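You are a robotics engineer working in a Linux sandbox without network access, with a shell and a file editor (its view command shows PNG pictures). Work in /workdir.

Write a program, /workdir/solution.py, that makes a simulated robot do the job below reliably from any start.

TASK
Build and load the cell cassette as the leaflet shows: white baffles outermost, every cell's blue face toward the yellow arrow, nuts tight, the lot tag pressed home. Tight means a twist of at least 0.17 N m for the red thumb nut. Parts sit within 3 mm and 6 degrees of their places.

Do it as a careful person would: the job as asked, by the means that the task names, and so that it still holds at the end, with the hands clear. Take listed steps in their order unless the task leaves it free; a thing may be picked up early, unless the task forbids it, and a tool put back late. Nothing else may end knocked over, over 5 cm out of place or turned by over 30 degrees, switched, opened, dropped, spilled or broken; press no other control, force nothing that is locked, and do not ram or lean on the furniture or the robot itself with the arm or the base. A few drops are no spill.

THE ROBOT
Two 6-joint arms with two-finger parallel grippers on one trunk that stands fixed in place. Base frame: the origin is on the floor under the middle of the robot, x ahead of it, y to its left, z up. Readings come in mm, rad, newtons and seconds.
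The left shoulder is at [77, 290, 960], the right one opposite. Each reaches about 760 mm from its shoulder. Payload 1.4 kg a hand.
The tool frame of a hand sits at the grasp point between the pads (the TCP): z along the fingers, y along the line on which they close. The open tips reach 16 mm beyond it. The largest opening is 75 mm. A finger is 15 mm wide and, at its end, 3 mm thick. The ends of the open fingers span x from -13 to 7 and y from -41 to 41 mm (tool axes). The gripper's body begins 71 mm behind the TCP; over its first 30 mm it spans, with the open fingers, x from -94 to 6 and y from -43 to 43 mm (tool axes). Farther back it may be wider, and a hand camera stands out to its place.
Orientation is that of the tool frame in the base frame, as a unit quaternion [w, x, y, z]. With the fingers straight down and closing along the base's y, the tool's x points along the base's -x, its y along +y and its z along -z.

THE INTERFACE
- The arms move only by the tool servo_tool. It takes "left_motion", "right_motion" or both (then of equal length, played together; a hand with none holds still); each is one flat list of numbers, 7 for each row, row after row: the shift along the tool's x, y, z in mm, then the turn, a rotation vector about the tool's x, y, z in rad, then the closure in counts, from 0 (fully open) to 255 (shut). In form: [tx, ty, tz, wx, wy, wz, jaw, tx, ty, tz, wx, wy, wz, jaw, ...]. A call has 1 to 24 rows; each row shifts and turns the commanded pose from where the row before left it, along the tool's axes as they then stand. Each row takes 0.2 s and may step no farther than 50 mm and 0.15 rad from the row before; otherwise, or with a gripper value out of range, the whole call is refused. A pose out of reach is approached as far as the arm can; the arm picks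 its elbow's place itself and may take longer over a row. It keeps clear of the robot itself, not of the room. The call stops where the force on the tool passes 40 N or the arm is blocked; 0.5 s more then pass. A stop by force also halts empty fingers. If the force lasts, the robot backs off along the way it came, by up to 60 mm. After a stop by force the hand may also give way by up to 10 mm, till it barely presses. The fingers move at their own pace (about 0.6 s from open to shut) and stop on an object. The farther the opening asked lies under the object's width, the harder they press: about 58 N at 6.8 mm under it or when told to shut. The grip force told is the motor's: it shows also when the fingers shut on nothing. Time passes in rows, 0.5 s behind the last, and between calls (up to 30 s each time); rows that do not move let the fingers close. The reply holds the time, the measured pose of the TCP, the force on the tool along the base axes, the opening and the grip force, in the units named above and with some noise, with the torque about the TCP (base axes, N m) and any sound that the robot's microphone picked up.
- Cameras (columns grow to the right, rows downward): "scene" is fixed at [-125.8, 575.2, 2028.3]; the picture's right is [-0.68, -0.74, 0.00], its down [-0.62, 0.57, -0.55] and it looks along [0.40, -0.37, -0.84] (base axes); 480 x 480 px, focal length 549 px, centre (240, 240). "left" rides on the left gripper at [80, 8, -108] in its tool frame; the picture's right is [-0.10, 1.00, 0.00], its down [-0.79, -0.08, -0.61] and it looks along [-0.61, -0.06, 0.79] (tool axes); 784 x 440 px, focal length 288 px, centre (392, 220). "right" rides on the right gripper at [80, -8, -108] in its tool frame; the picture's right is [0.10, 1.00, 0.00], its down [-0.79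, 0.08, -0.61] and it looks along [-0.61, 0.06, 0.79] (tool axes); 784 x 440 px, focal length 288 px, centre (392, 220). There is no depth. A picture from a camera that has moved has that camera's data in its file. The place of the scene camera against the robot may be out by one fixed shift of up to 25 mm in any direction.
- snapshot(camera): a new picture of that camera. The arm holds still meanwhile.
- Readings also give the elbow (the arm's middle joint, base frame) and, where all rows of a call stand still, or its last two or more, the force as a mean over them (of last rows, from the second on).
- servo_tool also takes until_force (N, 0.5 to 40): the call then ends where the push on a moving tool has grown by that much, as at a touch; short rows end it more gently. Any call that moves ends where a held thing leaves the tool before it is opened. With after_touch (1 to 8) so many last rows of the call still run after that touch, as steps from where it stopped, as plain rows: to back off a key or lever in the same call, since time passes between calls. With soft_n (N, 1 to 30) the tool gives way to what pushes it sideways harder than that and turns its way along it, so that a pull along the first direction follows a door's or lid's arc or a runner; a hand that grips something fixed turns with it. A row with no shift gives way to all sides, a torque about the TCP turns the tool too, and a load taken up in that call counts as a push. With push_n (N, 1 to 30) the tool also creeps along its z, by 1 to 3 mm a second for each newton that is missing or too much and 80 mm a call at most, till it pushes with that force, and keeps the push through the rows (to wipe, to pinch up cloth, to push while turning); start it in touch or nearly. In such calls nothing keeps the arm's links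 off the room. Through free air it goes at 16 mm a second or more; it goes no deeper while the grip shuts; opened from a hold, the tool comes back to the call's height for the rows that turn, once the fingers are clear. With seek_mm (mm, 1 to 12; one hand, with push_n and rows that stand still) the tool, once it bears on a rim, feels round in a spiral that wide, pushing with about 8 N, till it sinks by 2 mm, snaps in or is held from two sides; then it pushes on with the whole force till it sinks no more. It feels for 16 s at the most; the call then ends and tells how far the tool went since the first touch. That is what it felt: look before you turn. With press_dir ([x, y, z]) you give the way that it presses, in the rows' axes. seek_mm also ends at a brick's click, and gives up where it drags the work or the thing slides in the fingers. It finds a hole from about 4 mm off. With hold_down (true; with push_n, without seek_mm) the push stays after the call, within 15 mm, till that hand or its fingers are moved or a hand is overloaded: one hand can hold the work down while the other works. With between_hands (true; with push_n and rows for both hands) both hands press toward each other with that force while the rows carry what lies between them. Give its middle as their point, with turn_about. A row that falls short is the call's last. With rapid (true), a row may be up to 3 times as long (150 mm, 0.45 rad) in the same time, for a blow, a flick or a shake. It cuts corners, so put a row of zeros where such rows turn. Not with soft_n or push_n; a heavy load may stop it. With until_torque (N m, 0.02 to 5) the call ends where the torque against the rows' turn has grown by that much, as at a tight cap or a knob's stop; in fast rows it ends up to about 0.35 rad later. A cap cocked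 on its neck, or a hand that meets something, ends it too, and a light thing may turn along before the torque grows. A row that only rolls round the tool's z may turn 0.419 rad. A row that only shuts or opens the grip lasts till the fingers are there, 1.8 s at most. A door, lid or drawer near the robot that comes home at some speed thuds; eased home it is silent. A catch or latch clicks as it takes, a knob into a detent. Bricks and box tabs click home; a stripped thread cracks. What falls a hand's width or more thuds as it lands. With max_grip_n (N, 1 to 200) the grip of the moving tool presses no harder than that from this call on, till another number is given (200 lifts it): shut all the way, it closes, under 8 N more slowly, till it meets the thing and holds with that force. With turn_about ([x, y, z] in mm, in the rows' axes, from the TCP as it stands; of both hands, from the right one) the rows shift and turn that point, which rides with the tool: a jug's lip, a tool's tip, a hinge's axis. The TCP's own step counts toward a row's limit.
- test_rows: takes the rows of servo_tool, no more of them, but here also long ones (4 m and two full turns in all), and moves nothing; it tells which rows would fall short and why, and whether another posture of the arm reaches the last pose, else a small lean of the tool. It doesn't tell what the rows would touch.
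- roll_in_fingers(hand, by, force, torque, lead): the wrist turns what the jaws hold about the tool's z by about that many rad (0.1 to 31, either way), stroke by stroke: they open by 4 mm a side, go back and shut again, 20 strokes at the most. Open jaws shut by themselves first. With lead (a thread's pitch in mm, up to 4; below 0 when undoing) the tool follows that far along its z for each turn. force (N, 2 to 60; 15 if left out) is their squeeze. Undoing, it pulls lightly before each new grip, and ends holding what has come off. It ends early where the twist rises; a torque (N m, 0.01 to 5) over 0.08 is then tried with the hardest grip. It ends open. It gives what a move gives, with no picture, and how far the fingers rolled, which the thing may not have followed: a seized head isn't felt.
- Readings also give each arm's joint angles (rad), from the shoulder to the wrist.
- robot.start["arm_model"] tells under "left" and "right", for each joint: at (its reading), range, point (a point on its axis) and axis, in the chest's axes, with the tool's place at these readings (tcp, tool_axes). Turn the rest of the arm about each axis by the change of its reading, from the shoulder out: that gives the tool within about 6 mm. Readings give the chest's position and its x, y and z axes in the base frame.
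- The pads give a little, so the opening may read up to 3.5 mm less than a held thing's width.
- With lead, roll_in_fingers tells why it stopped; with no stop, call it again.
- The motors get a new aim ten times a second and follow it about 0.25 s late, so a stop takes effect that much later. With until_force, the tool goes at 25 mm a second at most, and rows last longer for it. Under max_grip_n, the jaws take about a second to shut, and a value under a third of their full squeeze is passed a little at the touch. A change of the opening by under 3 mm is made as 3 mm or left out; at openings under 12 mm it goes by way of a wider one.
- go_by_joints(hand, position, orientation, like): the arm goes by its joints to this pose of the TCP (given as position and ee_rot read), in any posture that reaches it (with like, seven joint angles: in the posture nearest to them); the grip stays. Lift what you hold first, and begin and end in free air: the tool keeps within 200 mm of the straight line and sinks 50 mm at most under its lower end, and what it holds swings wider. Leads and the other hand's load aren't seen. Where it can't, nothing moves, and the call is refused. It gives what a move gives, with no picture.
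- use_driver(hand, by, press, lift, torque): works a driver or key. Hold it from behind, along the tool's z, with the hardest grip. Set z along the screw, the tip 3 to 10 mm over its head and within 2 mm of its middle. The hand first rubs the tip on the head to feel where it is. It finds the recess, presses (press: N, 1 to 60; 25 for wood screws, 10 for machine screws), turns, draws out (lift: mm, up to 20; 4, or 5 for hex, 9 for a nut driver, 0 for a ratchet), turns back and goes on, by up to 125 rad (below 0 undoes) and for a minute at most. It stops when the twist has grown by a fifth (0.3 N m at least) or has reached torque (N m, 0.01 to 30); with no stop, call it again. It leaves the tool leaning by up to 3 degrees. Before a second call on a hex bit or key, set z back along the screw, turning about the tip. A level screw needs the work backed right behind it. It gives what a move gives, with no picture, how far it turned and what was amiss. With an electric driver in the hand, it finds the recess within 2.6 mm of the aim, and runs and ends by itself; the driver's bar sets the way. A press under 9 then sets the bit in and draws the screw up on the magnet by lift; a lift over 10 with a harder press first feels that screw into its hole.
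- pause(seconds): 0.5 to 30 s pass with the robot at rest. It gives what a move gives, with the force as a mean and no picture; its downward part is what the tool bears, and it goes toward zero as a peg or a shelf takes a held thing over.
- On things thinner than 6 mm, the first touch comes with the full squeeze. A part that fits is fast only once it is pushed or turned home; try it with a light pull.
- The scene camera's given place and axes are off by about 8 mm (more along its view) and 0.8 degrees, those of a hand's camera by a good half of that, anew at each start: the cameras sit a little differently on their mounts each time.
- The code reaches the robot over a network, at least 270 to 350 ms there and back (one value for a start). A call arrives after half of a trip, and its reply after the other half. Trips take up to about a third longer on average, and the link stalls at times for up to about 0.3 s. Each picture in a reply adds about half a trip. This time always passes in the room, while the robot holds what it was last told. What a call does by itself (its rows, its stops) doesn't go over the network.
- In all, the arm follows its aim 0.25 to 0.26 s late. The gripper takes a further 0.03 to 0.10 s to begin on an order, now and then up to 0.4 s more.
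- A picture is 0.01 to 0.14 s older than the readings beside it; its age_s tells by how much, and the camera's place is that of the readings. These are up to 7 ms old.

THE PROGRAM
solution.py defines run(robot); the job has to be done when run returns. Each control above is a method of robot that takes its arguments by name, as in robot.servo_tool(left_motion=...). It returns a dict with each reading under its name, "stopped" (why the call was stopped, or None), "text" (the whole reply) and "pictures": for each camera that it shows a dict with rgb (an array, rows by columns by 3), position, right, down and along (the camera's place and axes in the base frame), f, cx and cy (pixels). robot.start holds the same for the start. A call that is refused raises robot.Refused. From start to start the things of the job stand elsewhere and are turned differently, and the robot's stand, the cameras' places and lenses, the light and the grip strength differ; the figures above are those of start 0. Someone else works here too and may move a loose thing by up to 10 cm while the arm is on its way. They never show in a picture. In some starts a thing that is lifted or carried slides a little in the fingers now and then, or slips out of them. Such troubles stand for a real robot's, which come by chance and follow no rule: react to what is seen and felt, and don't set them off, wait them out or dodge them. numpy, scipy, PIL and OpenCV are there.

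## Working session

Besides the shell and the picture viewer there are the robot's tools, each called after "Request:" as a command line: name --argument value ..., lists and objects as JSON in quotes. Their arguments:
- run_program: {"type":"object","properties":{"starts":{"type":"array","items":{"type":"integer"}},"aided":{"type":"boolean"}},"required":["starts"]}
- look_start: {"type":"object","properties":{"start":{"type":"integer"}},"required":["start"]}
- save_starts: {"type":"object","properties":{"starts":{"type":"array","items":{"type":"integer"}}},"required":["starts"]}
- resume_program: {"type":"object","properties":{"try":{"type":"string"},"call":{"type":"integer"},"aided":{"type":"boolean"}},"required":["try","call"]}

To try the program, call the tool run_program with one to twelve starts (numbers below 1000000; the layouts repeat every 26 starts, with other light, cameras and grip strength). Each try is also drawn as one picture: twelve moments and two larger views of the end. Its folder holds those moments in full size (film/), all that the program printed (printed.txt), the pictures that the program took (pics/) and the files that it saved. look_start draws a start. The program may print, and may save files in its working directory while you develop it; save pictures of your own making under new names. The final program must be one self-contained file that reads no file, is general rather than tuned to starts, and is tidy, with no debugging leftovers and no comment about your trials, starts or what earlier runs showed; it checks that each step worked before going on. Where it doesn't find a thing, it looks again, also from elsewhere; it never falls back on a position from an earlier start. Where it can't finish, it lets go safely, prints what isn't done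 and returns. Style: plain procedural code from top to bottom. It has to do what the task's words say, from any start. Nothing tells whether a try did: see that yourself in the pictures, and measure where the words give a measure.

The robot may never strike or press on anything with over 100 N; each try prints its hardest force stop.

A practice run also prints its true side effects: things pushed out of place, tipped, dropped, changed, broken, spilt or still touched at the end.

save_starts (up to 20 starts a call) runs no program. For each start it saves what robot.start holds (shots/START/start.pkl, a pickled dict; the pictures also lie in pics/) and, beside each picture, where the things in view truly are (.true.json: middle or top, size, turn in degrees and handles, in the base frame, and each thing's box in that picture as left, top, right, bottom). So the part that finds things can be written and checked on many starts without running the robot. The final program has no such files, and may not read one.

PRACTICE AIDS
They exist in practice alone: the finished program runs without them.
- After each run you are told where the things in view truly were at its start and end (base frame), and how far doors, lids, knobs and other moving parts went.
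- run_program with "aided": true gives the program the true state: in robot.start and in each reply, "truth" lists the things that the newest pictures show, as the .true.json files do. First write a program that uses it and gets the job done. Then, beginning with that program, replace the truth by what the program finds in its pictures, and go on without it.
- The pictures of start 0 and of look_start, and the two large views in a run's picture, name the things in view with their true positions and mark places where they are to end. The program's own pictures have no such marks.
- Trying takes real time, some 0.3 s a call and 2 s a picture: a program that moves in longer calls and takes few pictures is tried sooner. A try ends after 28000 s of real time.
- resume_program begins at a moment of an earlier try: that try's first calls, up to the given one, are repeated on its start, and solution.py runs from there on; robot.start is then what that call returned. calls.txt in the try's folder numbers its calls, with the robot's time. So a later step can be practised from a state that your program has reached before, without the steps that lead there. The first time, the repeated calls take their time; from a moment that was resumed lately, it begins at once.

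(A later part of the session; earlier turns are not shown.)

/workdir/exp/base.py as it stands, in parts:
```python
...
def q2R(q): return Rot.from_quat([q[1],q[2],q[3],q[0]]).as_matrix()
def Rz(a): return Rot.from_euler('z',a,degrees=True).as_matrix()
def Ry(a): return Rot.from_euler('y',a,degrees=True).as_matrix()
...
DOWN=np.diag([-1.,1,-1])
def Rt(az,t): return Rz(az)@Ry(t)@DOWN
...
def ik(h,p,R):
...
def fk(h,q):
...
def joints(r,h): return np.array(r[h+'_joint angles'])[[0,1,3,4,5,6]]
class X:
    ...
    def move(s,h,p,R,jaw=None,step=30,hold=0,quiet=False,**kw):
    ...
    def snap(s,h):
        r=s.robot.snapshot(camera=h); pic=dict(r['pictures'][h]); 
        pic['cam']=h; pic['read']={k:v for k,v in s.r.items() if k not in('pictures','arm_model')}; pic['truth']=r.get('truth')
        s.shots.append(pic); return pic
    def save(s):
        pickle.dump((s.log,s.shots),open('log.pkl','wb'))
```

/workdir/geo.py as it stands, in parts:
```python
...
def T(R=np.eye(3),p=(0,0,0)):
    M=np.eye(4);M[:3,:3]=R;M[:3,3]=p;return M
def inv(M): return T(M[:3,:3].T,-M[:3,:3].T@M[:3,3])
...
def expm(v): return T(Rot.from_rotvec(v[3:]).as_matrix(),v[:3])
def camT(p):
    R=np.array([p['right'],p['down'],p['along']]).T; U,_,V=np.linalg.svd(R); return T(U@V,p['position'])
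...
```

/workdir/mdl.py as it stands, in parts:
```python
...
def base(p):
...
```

View /workdir/v/m.png

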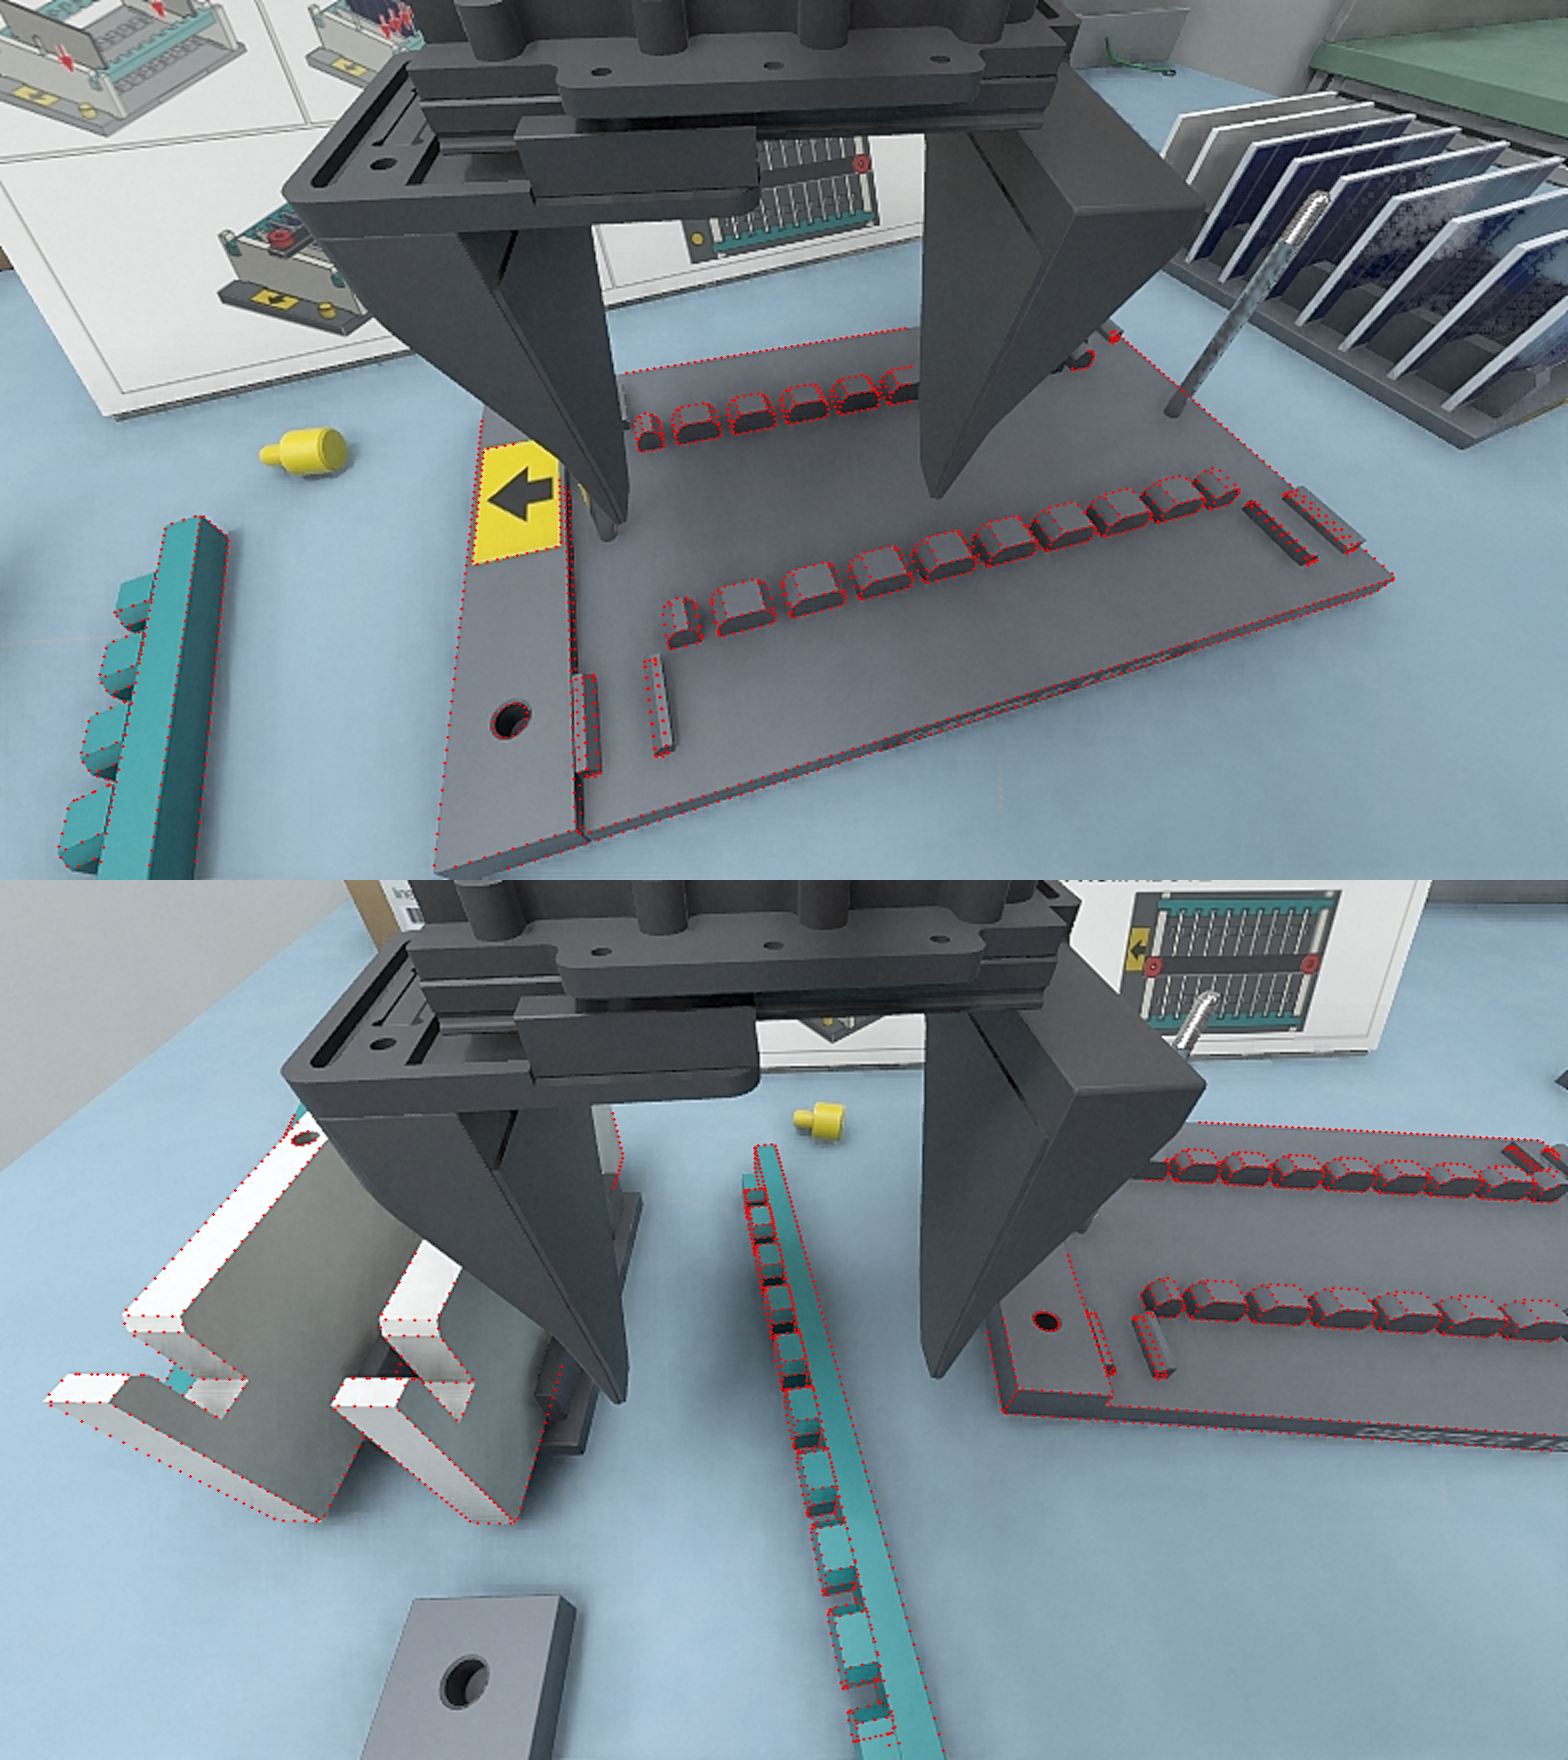

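```bash
cd /workdir
cat > t4.py <<'EOF'
from fitgeo import *
from scipy.optimize import least_squares
exec(open('exp/base.py').read())
L,Cs,Ms,p=pickle.load(open('g2.pkl','rb'))
h='left'
Tr=[T(q2R(s['read'][h+'_ee_rot']),s['read'][h+'_position']) for s in L]
mounts=[inv(t)@camT(s) for t,s in zip(Tr,L)]
Mn=mounts[0]; print(Mn); print(np.array([np.r_[m[:3,3],np.degrees(Rot.from_matrix(Mn[:3,:3].T@m[:3,:3]).as_rotvec())] for m in mounts]).std(0))
Mn=T(Rot.from_matrix([m[:3,:3] for m in mounts]).mean().as_matrix(),np.mean([m[:3,3] for m in mounts],0)); print(Mn.round(4).tolist())
Q=[]
for s in L:
    t=camT(s)@inv(Mn); Q.append(ik(h,t[:3,3],t[:3,:3])[0])
Q=np.array(Q)
for s,C,q in zip(L,Cs,Q):
    t=C@inv(Mn); t0=camT(s)@inv(Mn); qt=ik(h,t[:3,3],t[:3,:3])[0]
    print(q,'dq',np.degrees(qt-q).round(1),'dp',(t-t0)[:3,3].round(1),'dr',np.degrees(Rot.from_matrix(t[:3,:3]@t0[:3,:3].T).as_rotvec()).round(1),'lag',np.degrees(q-joints(s['read'],h)).round(2))
def res(x,mode):
    out=[]
    for C,q in zip(Cs,Q):
        dq=x[:6].copy()
        if mode>=1:
            a2=np.sin(q[1]);a3=np.sin(q[1]+q[2]-.24)
            dq[1]+=x[12]*a2+x[13]*a3; dq[2]+=x[14]*a3
        pp,R=fk(h,q+dq); E=inv(C)@T(R,pp)@Mn@expm(x[6:12])
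        if mode>=2: E=inv(C)@expm(x[15:21])@T(R,pp)@Mn@expm(x[6:12])
        out.append(np.r_[E[:3,3],Rot.from_matrix(E[:3,:3]).as_rotvec()*200])
    return np.r_[np.ravel(out),x[6:9]/20,x[9:12]*20,x[12:15]*5,x[15:18]/20,x[18:]*5]
for mode in(0,1,2):
    r=least_squares(res,np.zeros(21),args=(mode,)); x=r.x
    print(mode,np.degrees(x[:6]),x[6:9],np.degrees(x[9:15]),x[15:18],np.degrees(x[18:])); print(r.fun[:6*len(Cs)].reshape(-1,6).std(0))
print(r.fun[:6*len(Cs)].reshape(-1,6))
EOF
python3 t4.py
```

```text
[[  -0.098   -0.787   -0.61    78.354]
 [   0.995   -0.079   -0.058    7.8  ]
 [  -0.003   -0.612    0.791 -107.722]
 [   0.       0.       0.       1.   ]]
[0.561 0.809 0.283 0.04  0.067 0.054]
[[-0.099, -0.787, -0.6089, 78.9943], [0.9951, -0.0781, -0.0608, 8.2235], [0.0003, -0.612, 0.7909, -107.3065], [0.0, 0.0, 0.0, 1.0]]
[0.25  0.538 1.431 1.089 1.587 0.249] dq [-0.9  4.9 -6.9  7.6 -0.8  3.1] dp [-2.3  2.  -0.2] dr [0.5 5.6 3.9] lag [ 0.02  0.12 -0.27  0.1   0.1   0.03]
[0.481 0.69  1.188 1.166 1.584 0.142] dq [-1.5  4.5 -6.9  7.8 -0.4  2.8] dp [-2.4  9.6 -0.2] dr [2.  5.  4.2] lag [-0.04  0.14 -0.36  0.13 -0.05 -0.05]
[0.497 0.537 1.535 0.992 1.716 1.009] dq [-2.   3.8 -5.1  6.6 -0.7  2.2] dp [ 1.2 11.6 -2.4] dr [1.6 4.7 4.1] lag [ 0.01  0.19 -0.23  0.12 -0.01  0.02]
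[ 0.282  0.619  1.701  0.678  1.454 -0.755] dq [-0.7  3.8 -5.9  7.7 -0.5  3.3] dp [-6.9  3.6 -1.9] dr [0.9 6.  3.9] lag [-0.1   0.05 -0.11  0.17  0.01 -0.17]
[0.426 0.738 1.462 0.738 1.57  0.074] dq [-1.1  4.  -6.7  8.2 -0.8  2.9] dp [-3.7  5.9 -1.1] dr [1.2 5.6 3.8] lag [-0.11  0.01  0.18 -0.23 -0.03 -0.04]
[0.355 0.821 1.357 0.597 1.578 0.006] dq [-0.7  4.6 -7.9  9.  -0.8  3.3] dp [-4.7  3.2 -5.9] dr [0.3 6.  3.6] lag [-0.04  0.04 -0.03 -0.02 -0.03 -0.05]
[0.594 0.875 0.976 1.021 1.584 0.071] dq [-1.4  5.  -8.4  9.1 -0.7  2.8] dp [-3.9 12.  -3.8] dr [2.  5.4 4. ] lag [-0.06  0.06 -0.03 -0.03 -0.07 -0.09]
[0.597 0.971 0.796 1.295 1.819 1.283] dq [ -1.7   6.4 -11.5  10.   -0.6   2.4] dp [ 1.7 14.  -2.9] dr [1.9 4.  4. ] lag [-0.02  0.46 -0.8   0.39 -0.02  0.02]
[ 0.269  0.461  1.697  0.965  1.492 -1.293] dq [-0.8  3.9 -4.9  6.4 -0.3  3.1] dp [-7.3  5.6 -2.5] dr [1.2 5.6 4. ] lag [-0.16  0.22 -0.31  0.18  0.03 -0.17]
[ 0.001  0.524  1.874  0.641  1.567 -0.005] dq [-0.1  4.5 -6.6  7.7 -0.8  3.8] dp [-1.1 -4.6 -0.3] dr [-1.   5.7  3.9] lag [-0.04  0.12 -0.22 -0.01  0.02  0.01]
[0.062 0.776 1.471 0.789 1.57  0.064] dq [-0.4  5.1 -8.5  9.1 -0.8  3.8] dp [-1.8 -2.  -0.2] dr [-0.7  5.7  4.2] lag [-0.05  0.07 -0.21  0.11  0.03  0.04]
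[0.092 0.968 1.12  0.688 1.598 0.09 ] dq [ -0.4   6.5 -11.6  10.9  -1.    4. ] dp [-3.5 -1.7 -6.6] dr [-1.7  5.9  3.9] lag [-0.03  0.18 -0.22  0.12  0.03  0.03]
[-0.32   0.556  1.512  1.019  1.638  1.063] dq [ 0.7  5.8 -8.   8.  -1.   4.6] dp [ 5.4 -8.2 -3.1] dr [-2.7  4.9  3.9] lag [ 0.06  0.21 -0.46  0.31  0.05  0.14]
[-0.08   0.512  1.624  1.     1.648  1.314] dq [-0.5  5.3 -7.1  7.4 -0.9  3.7] dp [ 2.7  0.4 -3.2] dr [-1.2  5.2  4.2] lag [ 0.1   0.35 -0.57  0.28 -0.02  0.17]
0 [-1.152  3.546 -7.295  9.007 -0.514  3.101] [-3.295 -4.638  6.788] [ 0.337 -0.225  0.011  0.     0.     0.   ] [0. 0. 0.] [0. 0. 0.]
[4.277 3.588 2.487 0.535 0.635 0.666]
1 [-1.133 -1.759 -1.647  9.753 -0.554  3.094] [-2.897 -7.139  8.039] [ 0.335 -0.187  0.016 -2.712  7.585 -6.898] [0. 0. 0.] [0. 0. 0.]
[4.182 2.659 2.334 1.089 0.665 0.776]
2 [-4.244 -3.435  1.598  6.403 -0.365  4.723] [-1.19   5.111 -2.765] [ 0.149 -0.009  0.064  0.408  2.68  -1.454] [  4.55    5.38  -14.228] [-0.397 -0.418 -4.824]
[0.829 0.469 0.693 0.311 0.371 0.378]
[[ 0.85  -0.263  0.408  0.075  0.568 -0.066]
 [-0.605  0.303  0.045  0.873 -0.658  0.243]
 [-0.342 -0.466 -0.76  -0.342 -0.293  0.19 ]
 [ 0.587 -0.574 -0.615 -0.321  0.13  -0.336]
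 [ 0.591 -0.276  0.698  0.216  0.399 -0.301]
 [ 1.09  -0.015 -0.075 -0.413  0.055 -0.568]
 [-0.331  0.39   0.3    0.08  -0.408  0.131]
 [-0.887 -0.203 -0.884  0.163  0.01   0.435]
 [-0.797 -0.372 -1.017 -0.06  -0.106 -0.509]
 [ 0.415 -0.371  0.316 -0.268  0.466 -0.382]
 [-0.955  0.594  0.594  0.144 -0.148  0.479]
 [-1.465  0.723  0.788 -0.004 -0.218  0.526]
 [ 1.076  0.895  1.129 -0.011  0.562 -0.273]
 [ 0.78  -0.394 -0.929 -0.137 -0.361  0.43 ]]
```

```bash
cd /workdir
cat > exp/e3.py <<'EOF'
def run(robot):
    x=X(robot)
    for h,p,az in(('left',[330,560,830],40),('right',[430,-470,830],-20)):
        x.move(h,[p[0],p[1],950],Rt(az,-10)); x.move(h,p,Rt(az,10))
        for j in (0,60,120,180,220,255,0):
            x.move(h,p,Rt(az,10),jaw=j,hold=5); x.snap(h)
        x.move(h,[p[0],p[1],950],Rt(az,-10))
    # left looks at right
    x.move('left',[380,150,960],Rz(-90)@Ry(-45)@DOWN)
    for R in (Rt(0,-20),Rt(45,-20),Rt(90,-10),Rt(-40,-20)):
        x.move('right',[400,-60,900],R,jaw=255); x.snap('left')
    x.move('right',[400,-60,900],Rt(0,-20),jaw=0); x.snap('left')
    x.move('left',[380,170,1000],Rz(-90)@Ry(-55)@DOWN); x.snap('left')
    x.move('right',[400,-300,950],Rt(0,-20),jaw=0)
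    h='left'; R=Rt(-10,-12)
    x.move(h,[490,240,900],R,jaw=255); x.move(h,[490,240,790],R)
    x.move(h,[490,240,760],R); x.move(h,[490,180,760],R,step=8);x.move(h,[490,240,760],R);x.move(h,[490,240,800],R)
    R=Rt(-10,-25)
    x.move(h,[600,240,800],R); x.move(h,[610,170,800],R); x.move(h,[610,170,757],R)
    x.move(h,[430,130,757],R,step=8); x.move(h,[450,140,757],R); x.move(h,[450,140,900],R)
    h='right';R=Rt(0,-12)
    x.move(h,[500,-140,900],R,jaw=255); x.move(h,[530,-145,760],R); x.move(h,[530,-300,760],R,step=8);x.move(h,[530,-240,760],R); x.move(h,[500,-240,900],R)
    x.save()
EOF
cat exp/base.py exp/e3.py > solution.py
```

```text
(no output)
```

Request:
run_program --starts '[0]' --aided true

```text
start 0: the program ran to its end; ended at 117 s after 65 calls; force stops 0; side effects: none; picture: runs/008_start0/film.png
truly, at the start (base frame, mm): cassette base middle [483.0, 70.0, 790.0], turned -96.0 degrees; end plate middle [465.0, 427.0, 781.0], turned -92.0 degrees; side comb middle [423.0, 285.0, 747.0], turned 8.0 degrees; end plate middle [463.0, 373.0, 781.0], turned -92.0 degrees; side comb middle [532.0, 502.0, 747.0], turned -168.0 degrees; baffle plate middle [587.0, -232.0, 780.0], turned -89.0 degrees; half-cut solar cell middle [433.0, -236.0, 780.0], turned -89.0 degrees; half-cut solar cell middle [455.0, -235.0, 780.0], turned -89.0 degrees; half-cut solar cell middle [477.0, -235.0, 780.0], turned -89.0 degrees; half-cut solar cell middle [499.0, -234.0, 780.0], turned -89.0 degrees; half-cut solar cell middle [521.0, -234.0, 780.0], turned -89.0 degrees; half-cut solar cell middle [543.0, -233.0, 780.0], turned -89.0 degrees; half-cut solar cell middle [565.0, -233.0, 780.0], turned -89.0 degrees; baffle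 plate middle [609.0, -232.0, 780.0], turned -89.0 degrees; locking bar middle [285.0, -7.0, 745.0], turned -87.0 degrees; red thumb nut middle [323.0, -318.0, 747.0], turned -87.0 degrees
truly, at the end (base frame, mm): cassette base middle [428.0, 54.0, 790.0], turned -87.0 degrees; end plate middle [465.0, 427.0, 781.0], turned -92.0 degrees; side comb middle [423.0, 285.0, 747.0], turned 8.0 degrees; end plate middle [463.0, 373.0, 781.0], turned -92.0 degrees; side comb middle [532.0, 502.0, 747.0], turned -168.0 degrees; baffle plate middle [587.0, -349.0, 780.0], turned -93.0 degrees; half-cut solar cell middle [433.0, -340.0, 780.0], turned -93.0 degrees; half-cut solar cell middle [455.0, -341.0, 780.0], turned -93.0 degrees; half-cut solar cell middle [477.0, -342.0, 780.0], turned -93.0 degrees; half-cut solar cell middle [499.0, -344.0, 780.0], turned -93.0 degrees; half-cut solar cell middle [521.0, -363.0, 780.0], turned -93.0 degrees; half-cut solar cell middle [543.0, -353.0, 780.0], turned -93.0 degrees; half-cut solar cell middle [565.0, -354.0, 780.0], turned -93.0 degrees; baffle plate middle [609.0, -350.0, 780.0], turned -93.0 degrees; locking bar middle [285.0, -7.0, 745.0], turned -87.0 degrees; red thumb nut middle [323.0, -318.0, 747.0], turned -87.0 degrees
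[ 0.1  0.8 -0.2] None 52.5 F [0.6, -0.2, -0.3] w 74.9 0.2
l [380. 150. 960.] err [-0.9  3.4 -0.6] [ 0.3 -0.1  0.9] None 57.4 F [-0.2, 0.3, -0.6] w 75.0 0.0
r [400. -60. 900.] err [-0.3 -0.9  1.7] [0.3 0.1 0.1] None 61.0 F [-2.0, -1.3, 0.2] w 0.0 44.1
r [400. -60. 900.] err [-0.2  0.6 -4.4] [-0.5  0.3 -0.5] None 64.0 F [-0.7, -0.3, -0.3] w 0.0 44.4
r [400. -60. 900.] err [ 1.9 -2.6  2.5] [ 0.2 -0.7 -1. ] None 66.9 F [0.1, -1.0, 0.2] w 0.0 45.4
r [400. -60. 900.] err [-0.9  0.   2. ] [0.7 0.  0.5] None 72.2 F [-0.1, 0.1, 0.0] w 0.0 44.5
r [400. -60. 900.] err [-0.5  0.8 -3.6] [-0.5  0.4  0. ] None 74.9 F [2.0, 2.1, 0.9] w 75.0 0.0
l [ 380.  170. 1000.] err [-2.9 -0.7 -1.1] [ 0.6 -0.1  0.1] None 76.7 F [-1.7, -0.5, -0.2] w 75.0 0.1
r [ 400. -300.  950.] err [ 0.7  0.  -6.2] [-0.2  0.5 -0.2] None 79.9 F [1.1, 0.0, -0.1] w 75.0 0.0
l [490. 240. 900.] err [-1.1  1.8  2.3] [-0.6 -0.7 -0.4] None 83.3 F [-1.4, 1.0, 0.0] w 0.0 38.7
l [490. 240. 790.] err [3.6 1.1 7.7] [-0.6 -1.1 -0.3] None 85.0 F [-0.1, 0.4, 0.3] w 0.0 38.8
l [490. 240. 760.] err [2.7 0.8 6.3] [-0.5 -0.9 -0.3] None 86.1 F [1.5, 1.6, 0.7] w 0.0 38.8
l [490. 180. 760.] err [ 0.6 24.7  4.5] [ 3.9 -0.3  1. ] None 88.6 F [-1.7, 5.7, 1.5] w 0.0 38.4
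l [490. 240. 760.] err [  1.9 -11.4   0.4] [-1.  -0.1 -0.6] None 89.8 F [1.3, -1.4, 1.1] w 0.0 38.5
l [490. 240. 800.] err [-6.5 -4.4 -9.1] [-0.3  1.3 -0.1] None 91.1 F [-0.4, 1.4, -0.8] w 0.0 38.9
l [600. 240. 800.] err [-2.6 -0.7  3.4] [ 0.  -0.   0.3] None 92.8 F [-3.6, 0.3, -0.6] w 0.0 39.0
l [610. 170. 800.] err [1.  1.1 6.1] [-0.5 -0.7 -0.1] None 94.2 F [-2.8, 0.8, 0.5] w 0.0 39.1
l [610. 170. 757.] err [ 3.2  0.4 10.5] [-0.4 -0.8 -0.2] None 95.5 F [0.4, 1.2, 0.9] w 0.0 38.5
l [430. 130. 757.] err [47.7  6.8 22.7] [ 0.  -9.5  2.9] None 101.2 F [6.3, 1.6, 1.2] w 0.0 38.5
l [450. 140. 757.] err [22.2  0.1 18.9] [ 0.  -5.7  1.2] None 102.3 F [0.1, 2.0, 5.9] w 0.0 39.0
l [450. 140. 900.] err [-0.1  3.9 -8.4] [1.1 0.7 0.4] None 104.1 F [1.0, -0.2, 0.0] w 0.0 38.4
r [ 500. -140.  900.] err [-0.7 -2.   3.5] [ 0.5 -0.7  0.3] None 106.4 F [-2.5, -1.0, 0.0] w 0.0 44.4
r [ 530. -145.  760.] err [-4.6  1.1  4.8] [ 0.1  0.2 -0.1] None 108.5 F [-2.3, -0.8, 0.1] w 0.0 44.4
r [ 530. -300.  760.] err [ 6.1 23.5  1.3] [ 3.6 -1.2  0.8] None 113.3 F [2.9, 2.2, 1.4] w 0.0 44.5
r [ 530. -240.  760.] err [0.2 0.1 2. ] [ 0.4 -0.5  0.2] None 114.6 F [-1.8, -0.3, -0.4] w 0.0 44.6
r [ 500. -240.  900.] err [ -2.   -0.7 -10.4] [0.4 0.7 0.3] None 116.5 F [0.1, 0.5, -0.6] w 0.0 44.4
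```

```bash
cd /workdir && ls runs/008_start0/pics/*png | tr '\n' ' ' | sed 's#runs/008_start0/pics/##g'; python3 - <<'EOF'
import pickle,numpy as np,cv2
log,shots=pickle.load(open('/workdir/runs/008_start0/log.pkl','rb'))
print([(s['cam'],s['read'][s['cam']+'_grip_width']) for s in shots])
g=lambda im:(255*(im/255.)**.6).astype(np.uint8)[::-1,::-1]
S=shots[14:]
cv2.imwrite('/workdir/v/m.png',np.vstack([np.hstack([g(S[i]['rgb']),g(S[i+1]['rgb'])]) for i in(0,2,4)])[...,::-1])
a=[cv2.resize(g(shots[i]['rgb'])[:300,130:650],None,fx=3,fy=3,interpolation=cv2.INTER_CUBIC) for i in(0,5)]
cv2.imwrite('/workdir/v/m2.png',np.vstack(a)[...,::-1])
EOF
```

```text
000_left.png 000_right.png 000_scene.png 005_left.png 007_left.png 010_left.png 013_left.png 015_left.png 018_left.png 020_left.png 027_right.png 029_right.png 032_right.png 034_right.png 037_right.png 039_right.png 042_right.png 047_left.png 050_left.png 052_left.png 055_left.png 057_left.png 059_left.png [('left', 75.0), ('left', 57.0), ('left', 40.0), ('left', 22.0), ('left', 10.0), ('left', 0.0), ('left', 75.0), ('right', 75.0), ('right', 57.0), ('right', 40.0), ('right', 22.0), ('right', 10.0), ('right', 0.0), ('right', 74.9), ('left', 75.0), ('left', 75.0), ('left', 75.0), ('left', 75.0), ('left', 75.0), ('left', 75.0)]
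```

View /workdir/v/m.png

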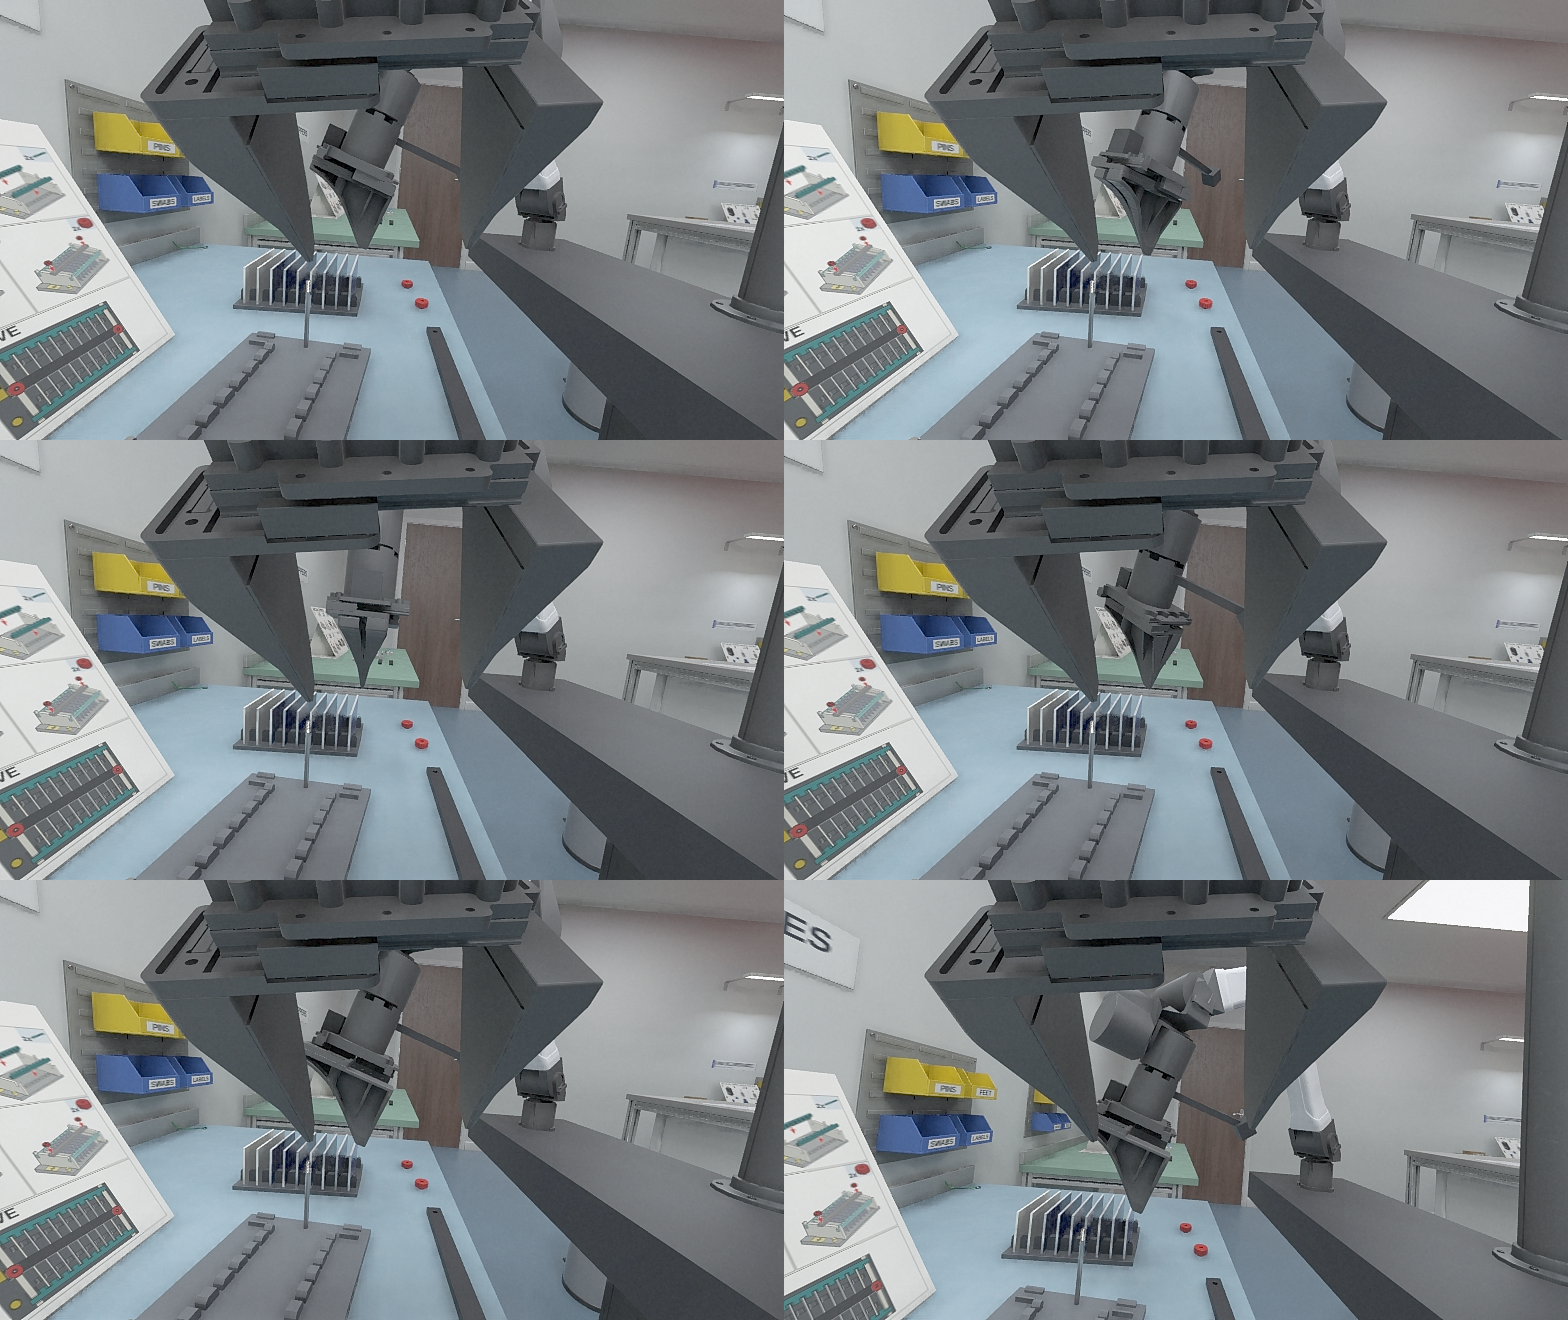

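View /workdir/v/m2.png

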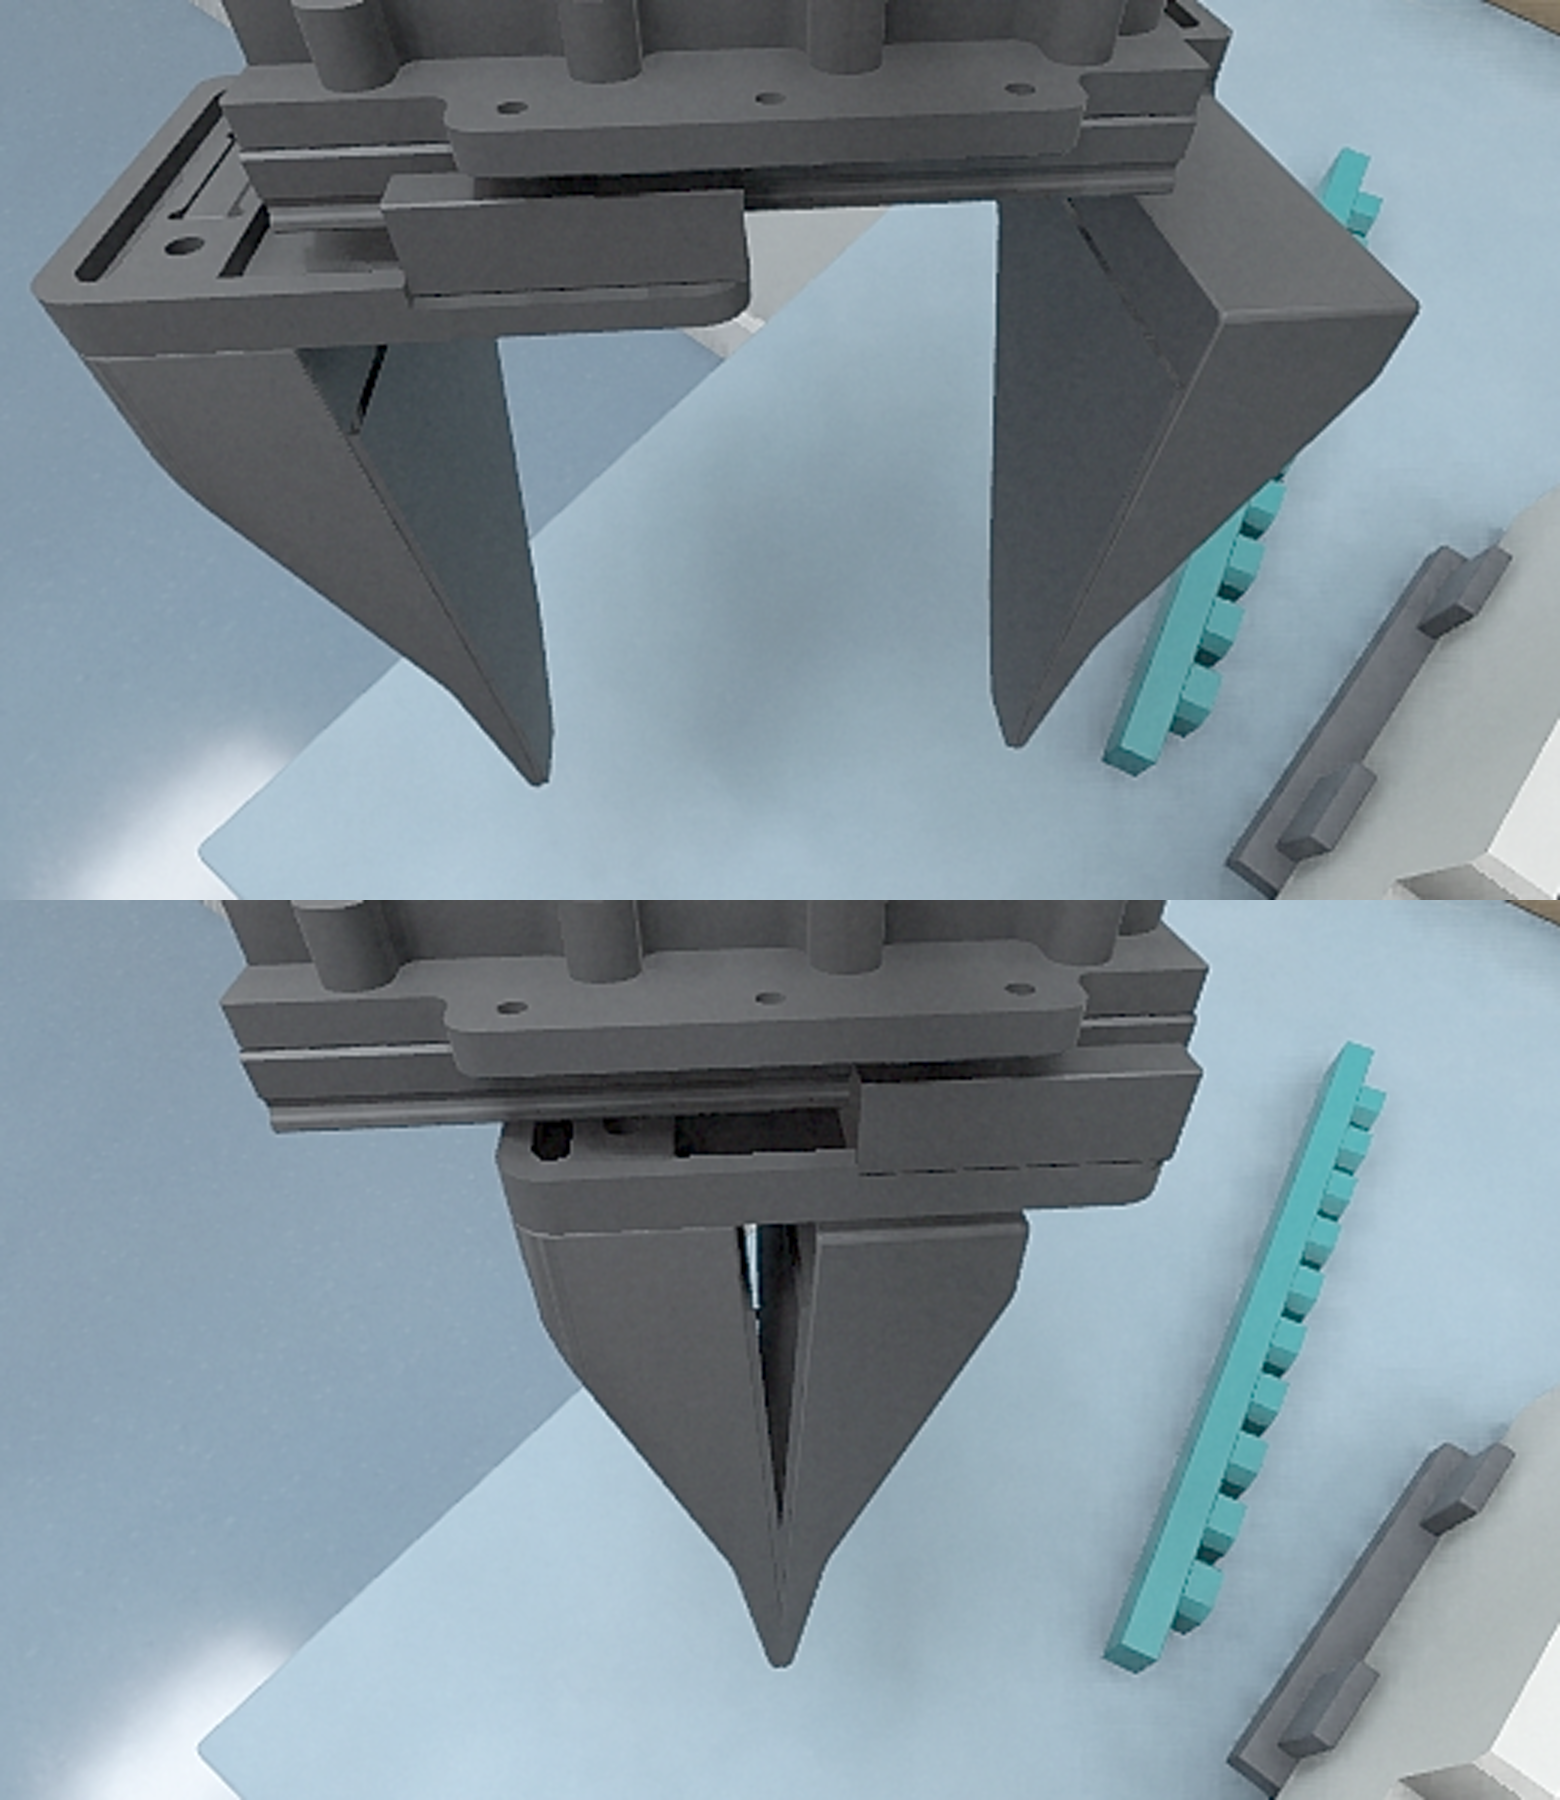

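```bash
cd /workdir && cat > t5.py <<'EOF'
from fitgeo import *
log,shots=pickle.load(open('runs/008_start0/log.pkl','rb'))
a=np.radians(37.7);b=np.radians(5.7)
Mn=T(np.array([[-0.099,-0.787,-0.6089],[0.9951,-0.0781,-0.0608],[0.0003,-0.612,0.7909]]),[80,8,-108]); U,_,V=np.linalg.svd(Mn[:3,:3]);Mn[:3,:3]=U@V
def ray(X,Y): return Mn[:3,:3]@np.array([(784-130-X/3-392)/288.2,(440-Y/3-220)/288.2,1])
def tri(o,c,s):
    A=np.c_[ray(*o),-ray(*c)]; t=np.linalg.lstsq(A,np.array([0,s*37.5,0]),rcond=None)[0]; return Mn[:3,3]+ray(*c)*t[1]
def onplane(o,s,y): d=ray(*o); return Mn[:3,3]+d*(y-Mn[1,3])/d[1]-[0,s*37.5,0]
A=dict(tip=((538,785),(775,768)),kink=((450,690),(735,675)),up=((165,470),(545,425)),root=((82,357),(520,335)),inner=((298,350),(738,325)),c1=((385,205),(860,182)),c2=((742,190),(1203,172)),c3=((748,290),(1160,265)),c4=((715,322),(1128,302)),c5=((410,297),(860,275)))
B=dict(tip=((1016,747),(788,767)),kink=((1095,645),(830,655)),up=((1375,378),(1015,392)),root=((1420,305),(1030,325)),inner=((1225,320),(818,342)))
for k,(o,c) in A.items(): print('A',k,tri(o,c,1))
for k,(o,c) in B.items(): print('B',k,tri(o,c,-1))
y0=(tri(*A['tip'],1)[1]+tri(*B['tip'],-1)[1])/2
for o in((552,740),(530,550),(497,340)): print(onplane(o,1,37.5+y0))
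for o in((992,700),(993,450),(998,205)): print(onplane(o,-1,-37.5+y0))
EOF
python3 t5.py
```

```text
A tip [ 9.06  2.68 12.2 ]
A kink [ 10.25   7.91 -15.  ]
A up [  5.91  25.02 -53.59]
A root [  7.59  24.72 -64.57]
A inner [ 10.3    5.28 -66.01]
A c1 [  7.72  -5.2  -76.42]
A c2 [  9.4  -33.07 -76.73]
A c3 [  7.36 -33.35 -67.89]
A c4 [  9.65 -30.23 -65.79]
A c5 [  9.97  -5.31 -69.83]
B tip [ 8.84  0.56 12.61]
B kink [  7.43  -5.35 -14.1 ]
B up [  9.24 -21.84 -56.54]
B root [ 10.06 -21.36 -64.29]
B inner [ 11.29  -1.7  -64.55]
[-1.2   1.62 14.27]
[-22.63   1.62  -8.88]
[-39.58   1.62 -35.68]
[-1.85  1.62 14.14]
[-27.12   1.62 -19.39]
[-46.7    1.62 -48.54]
```

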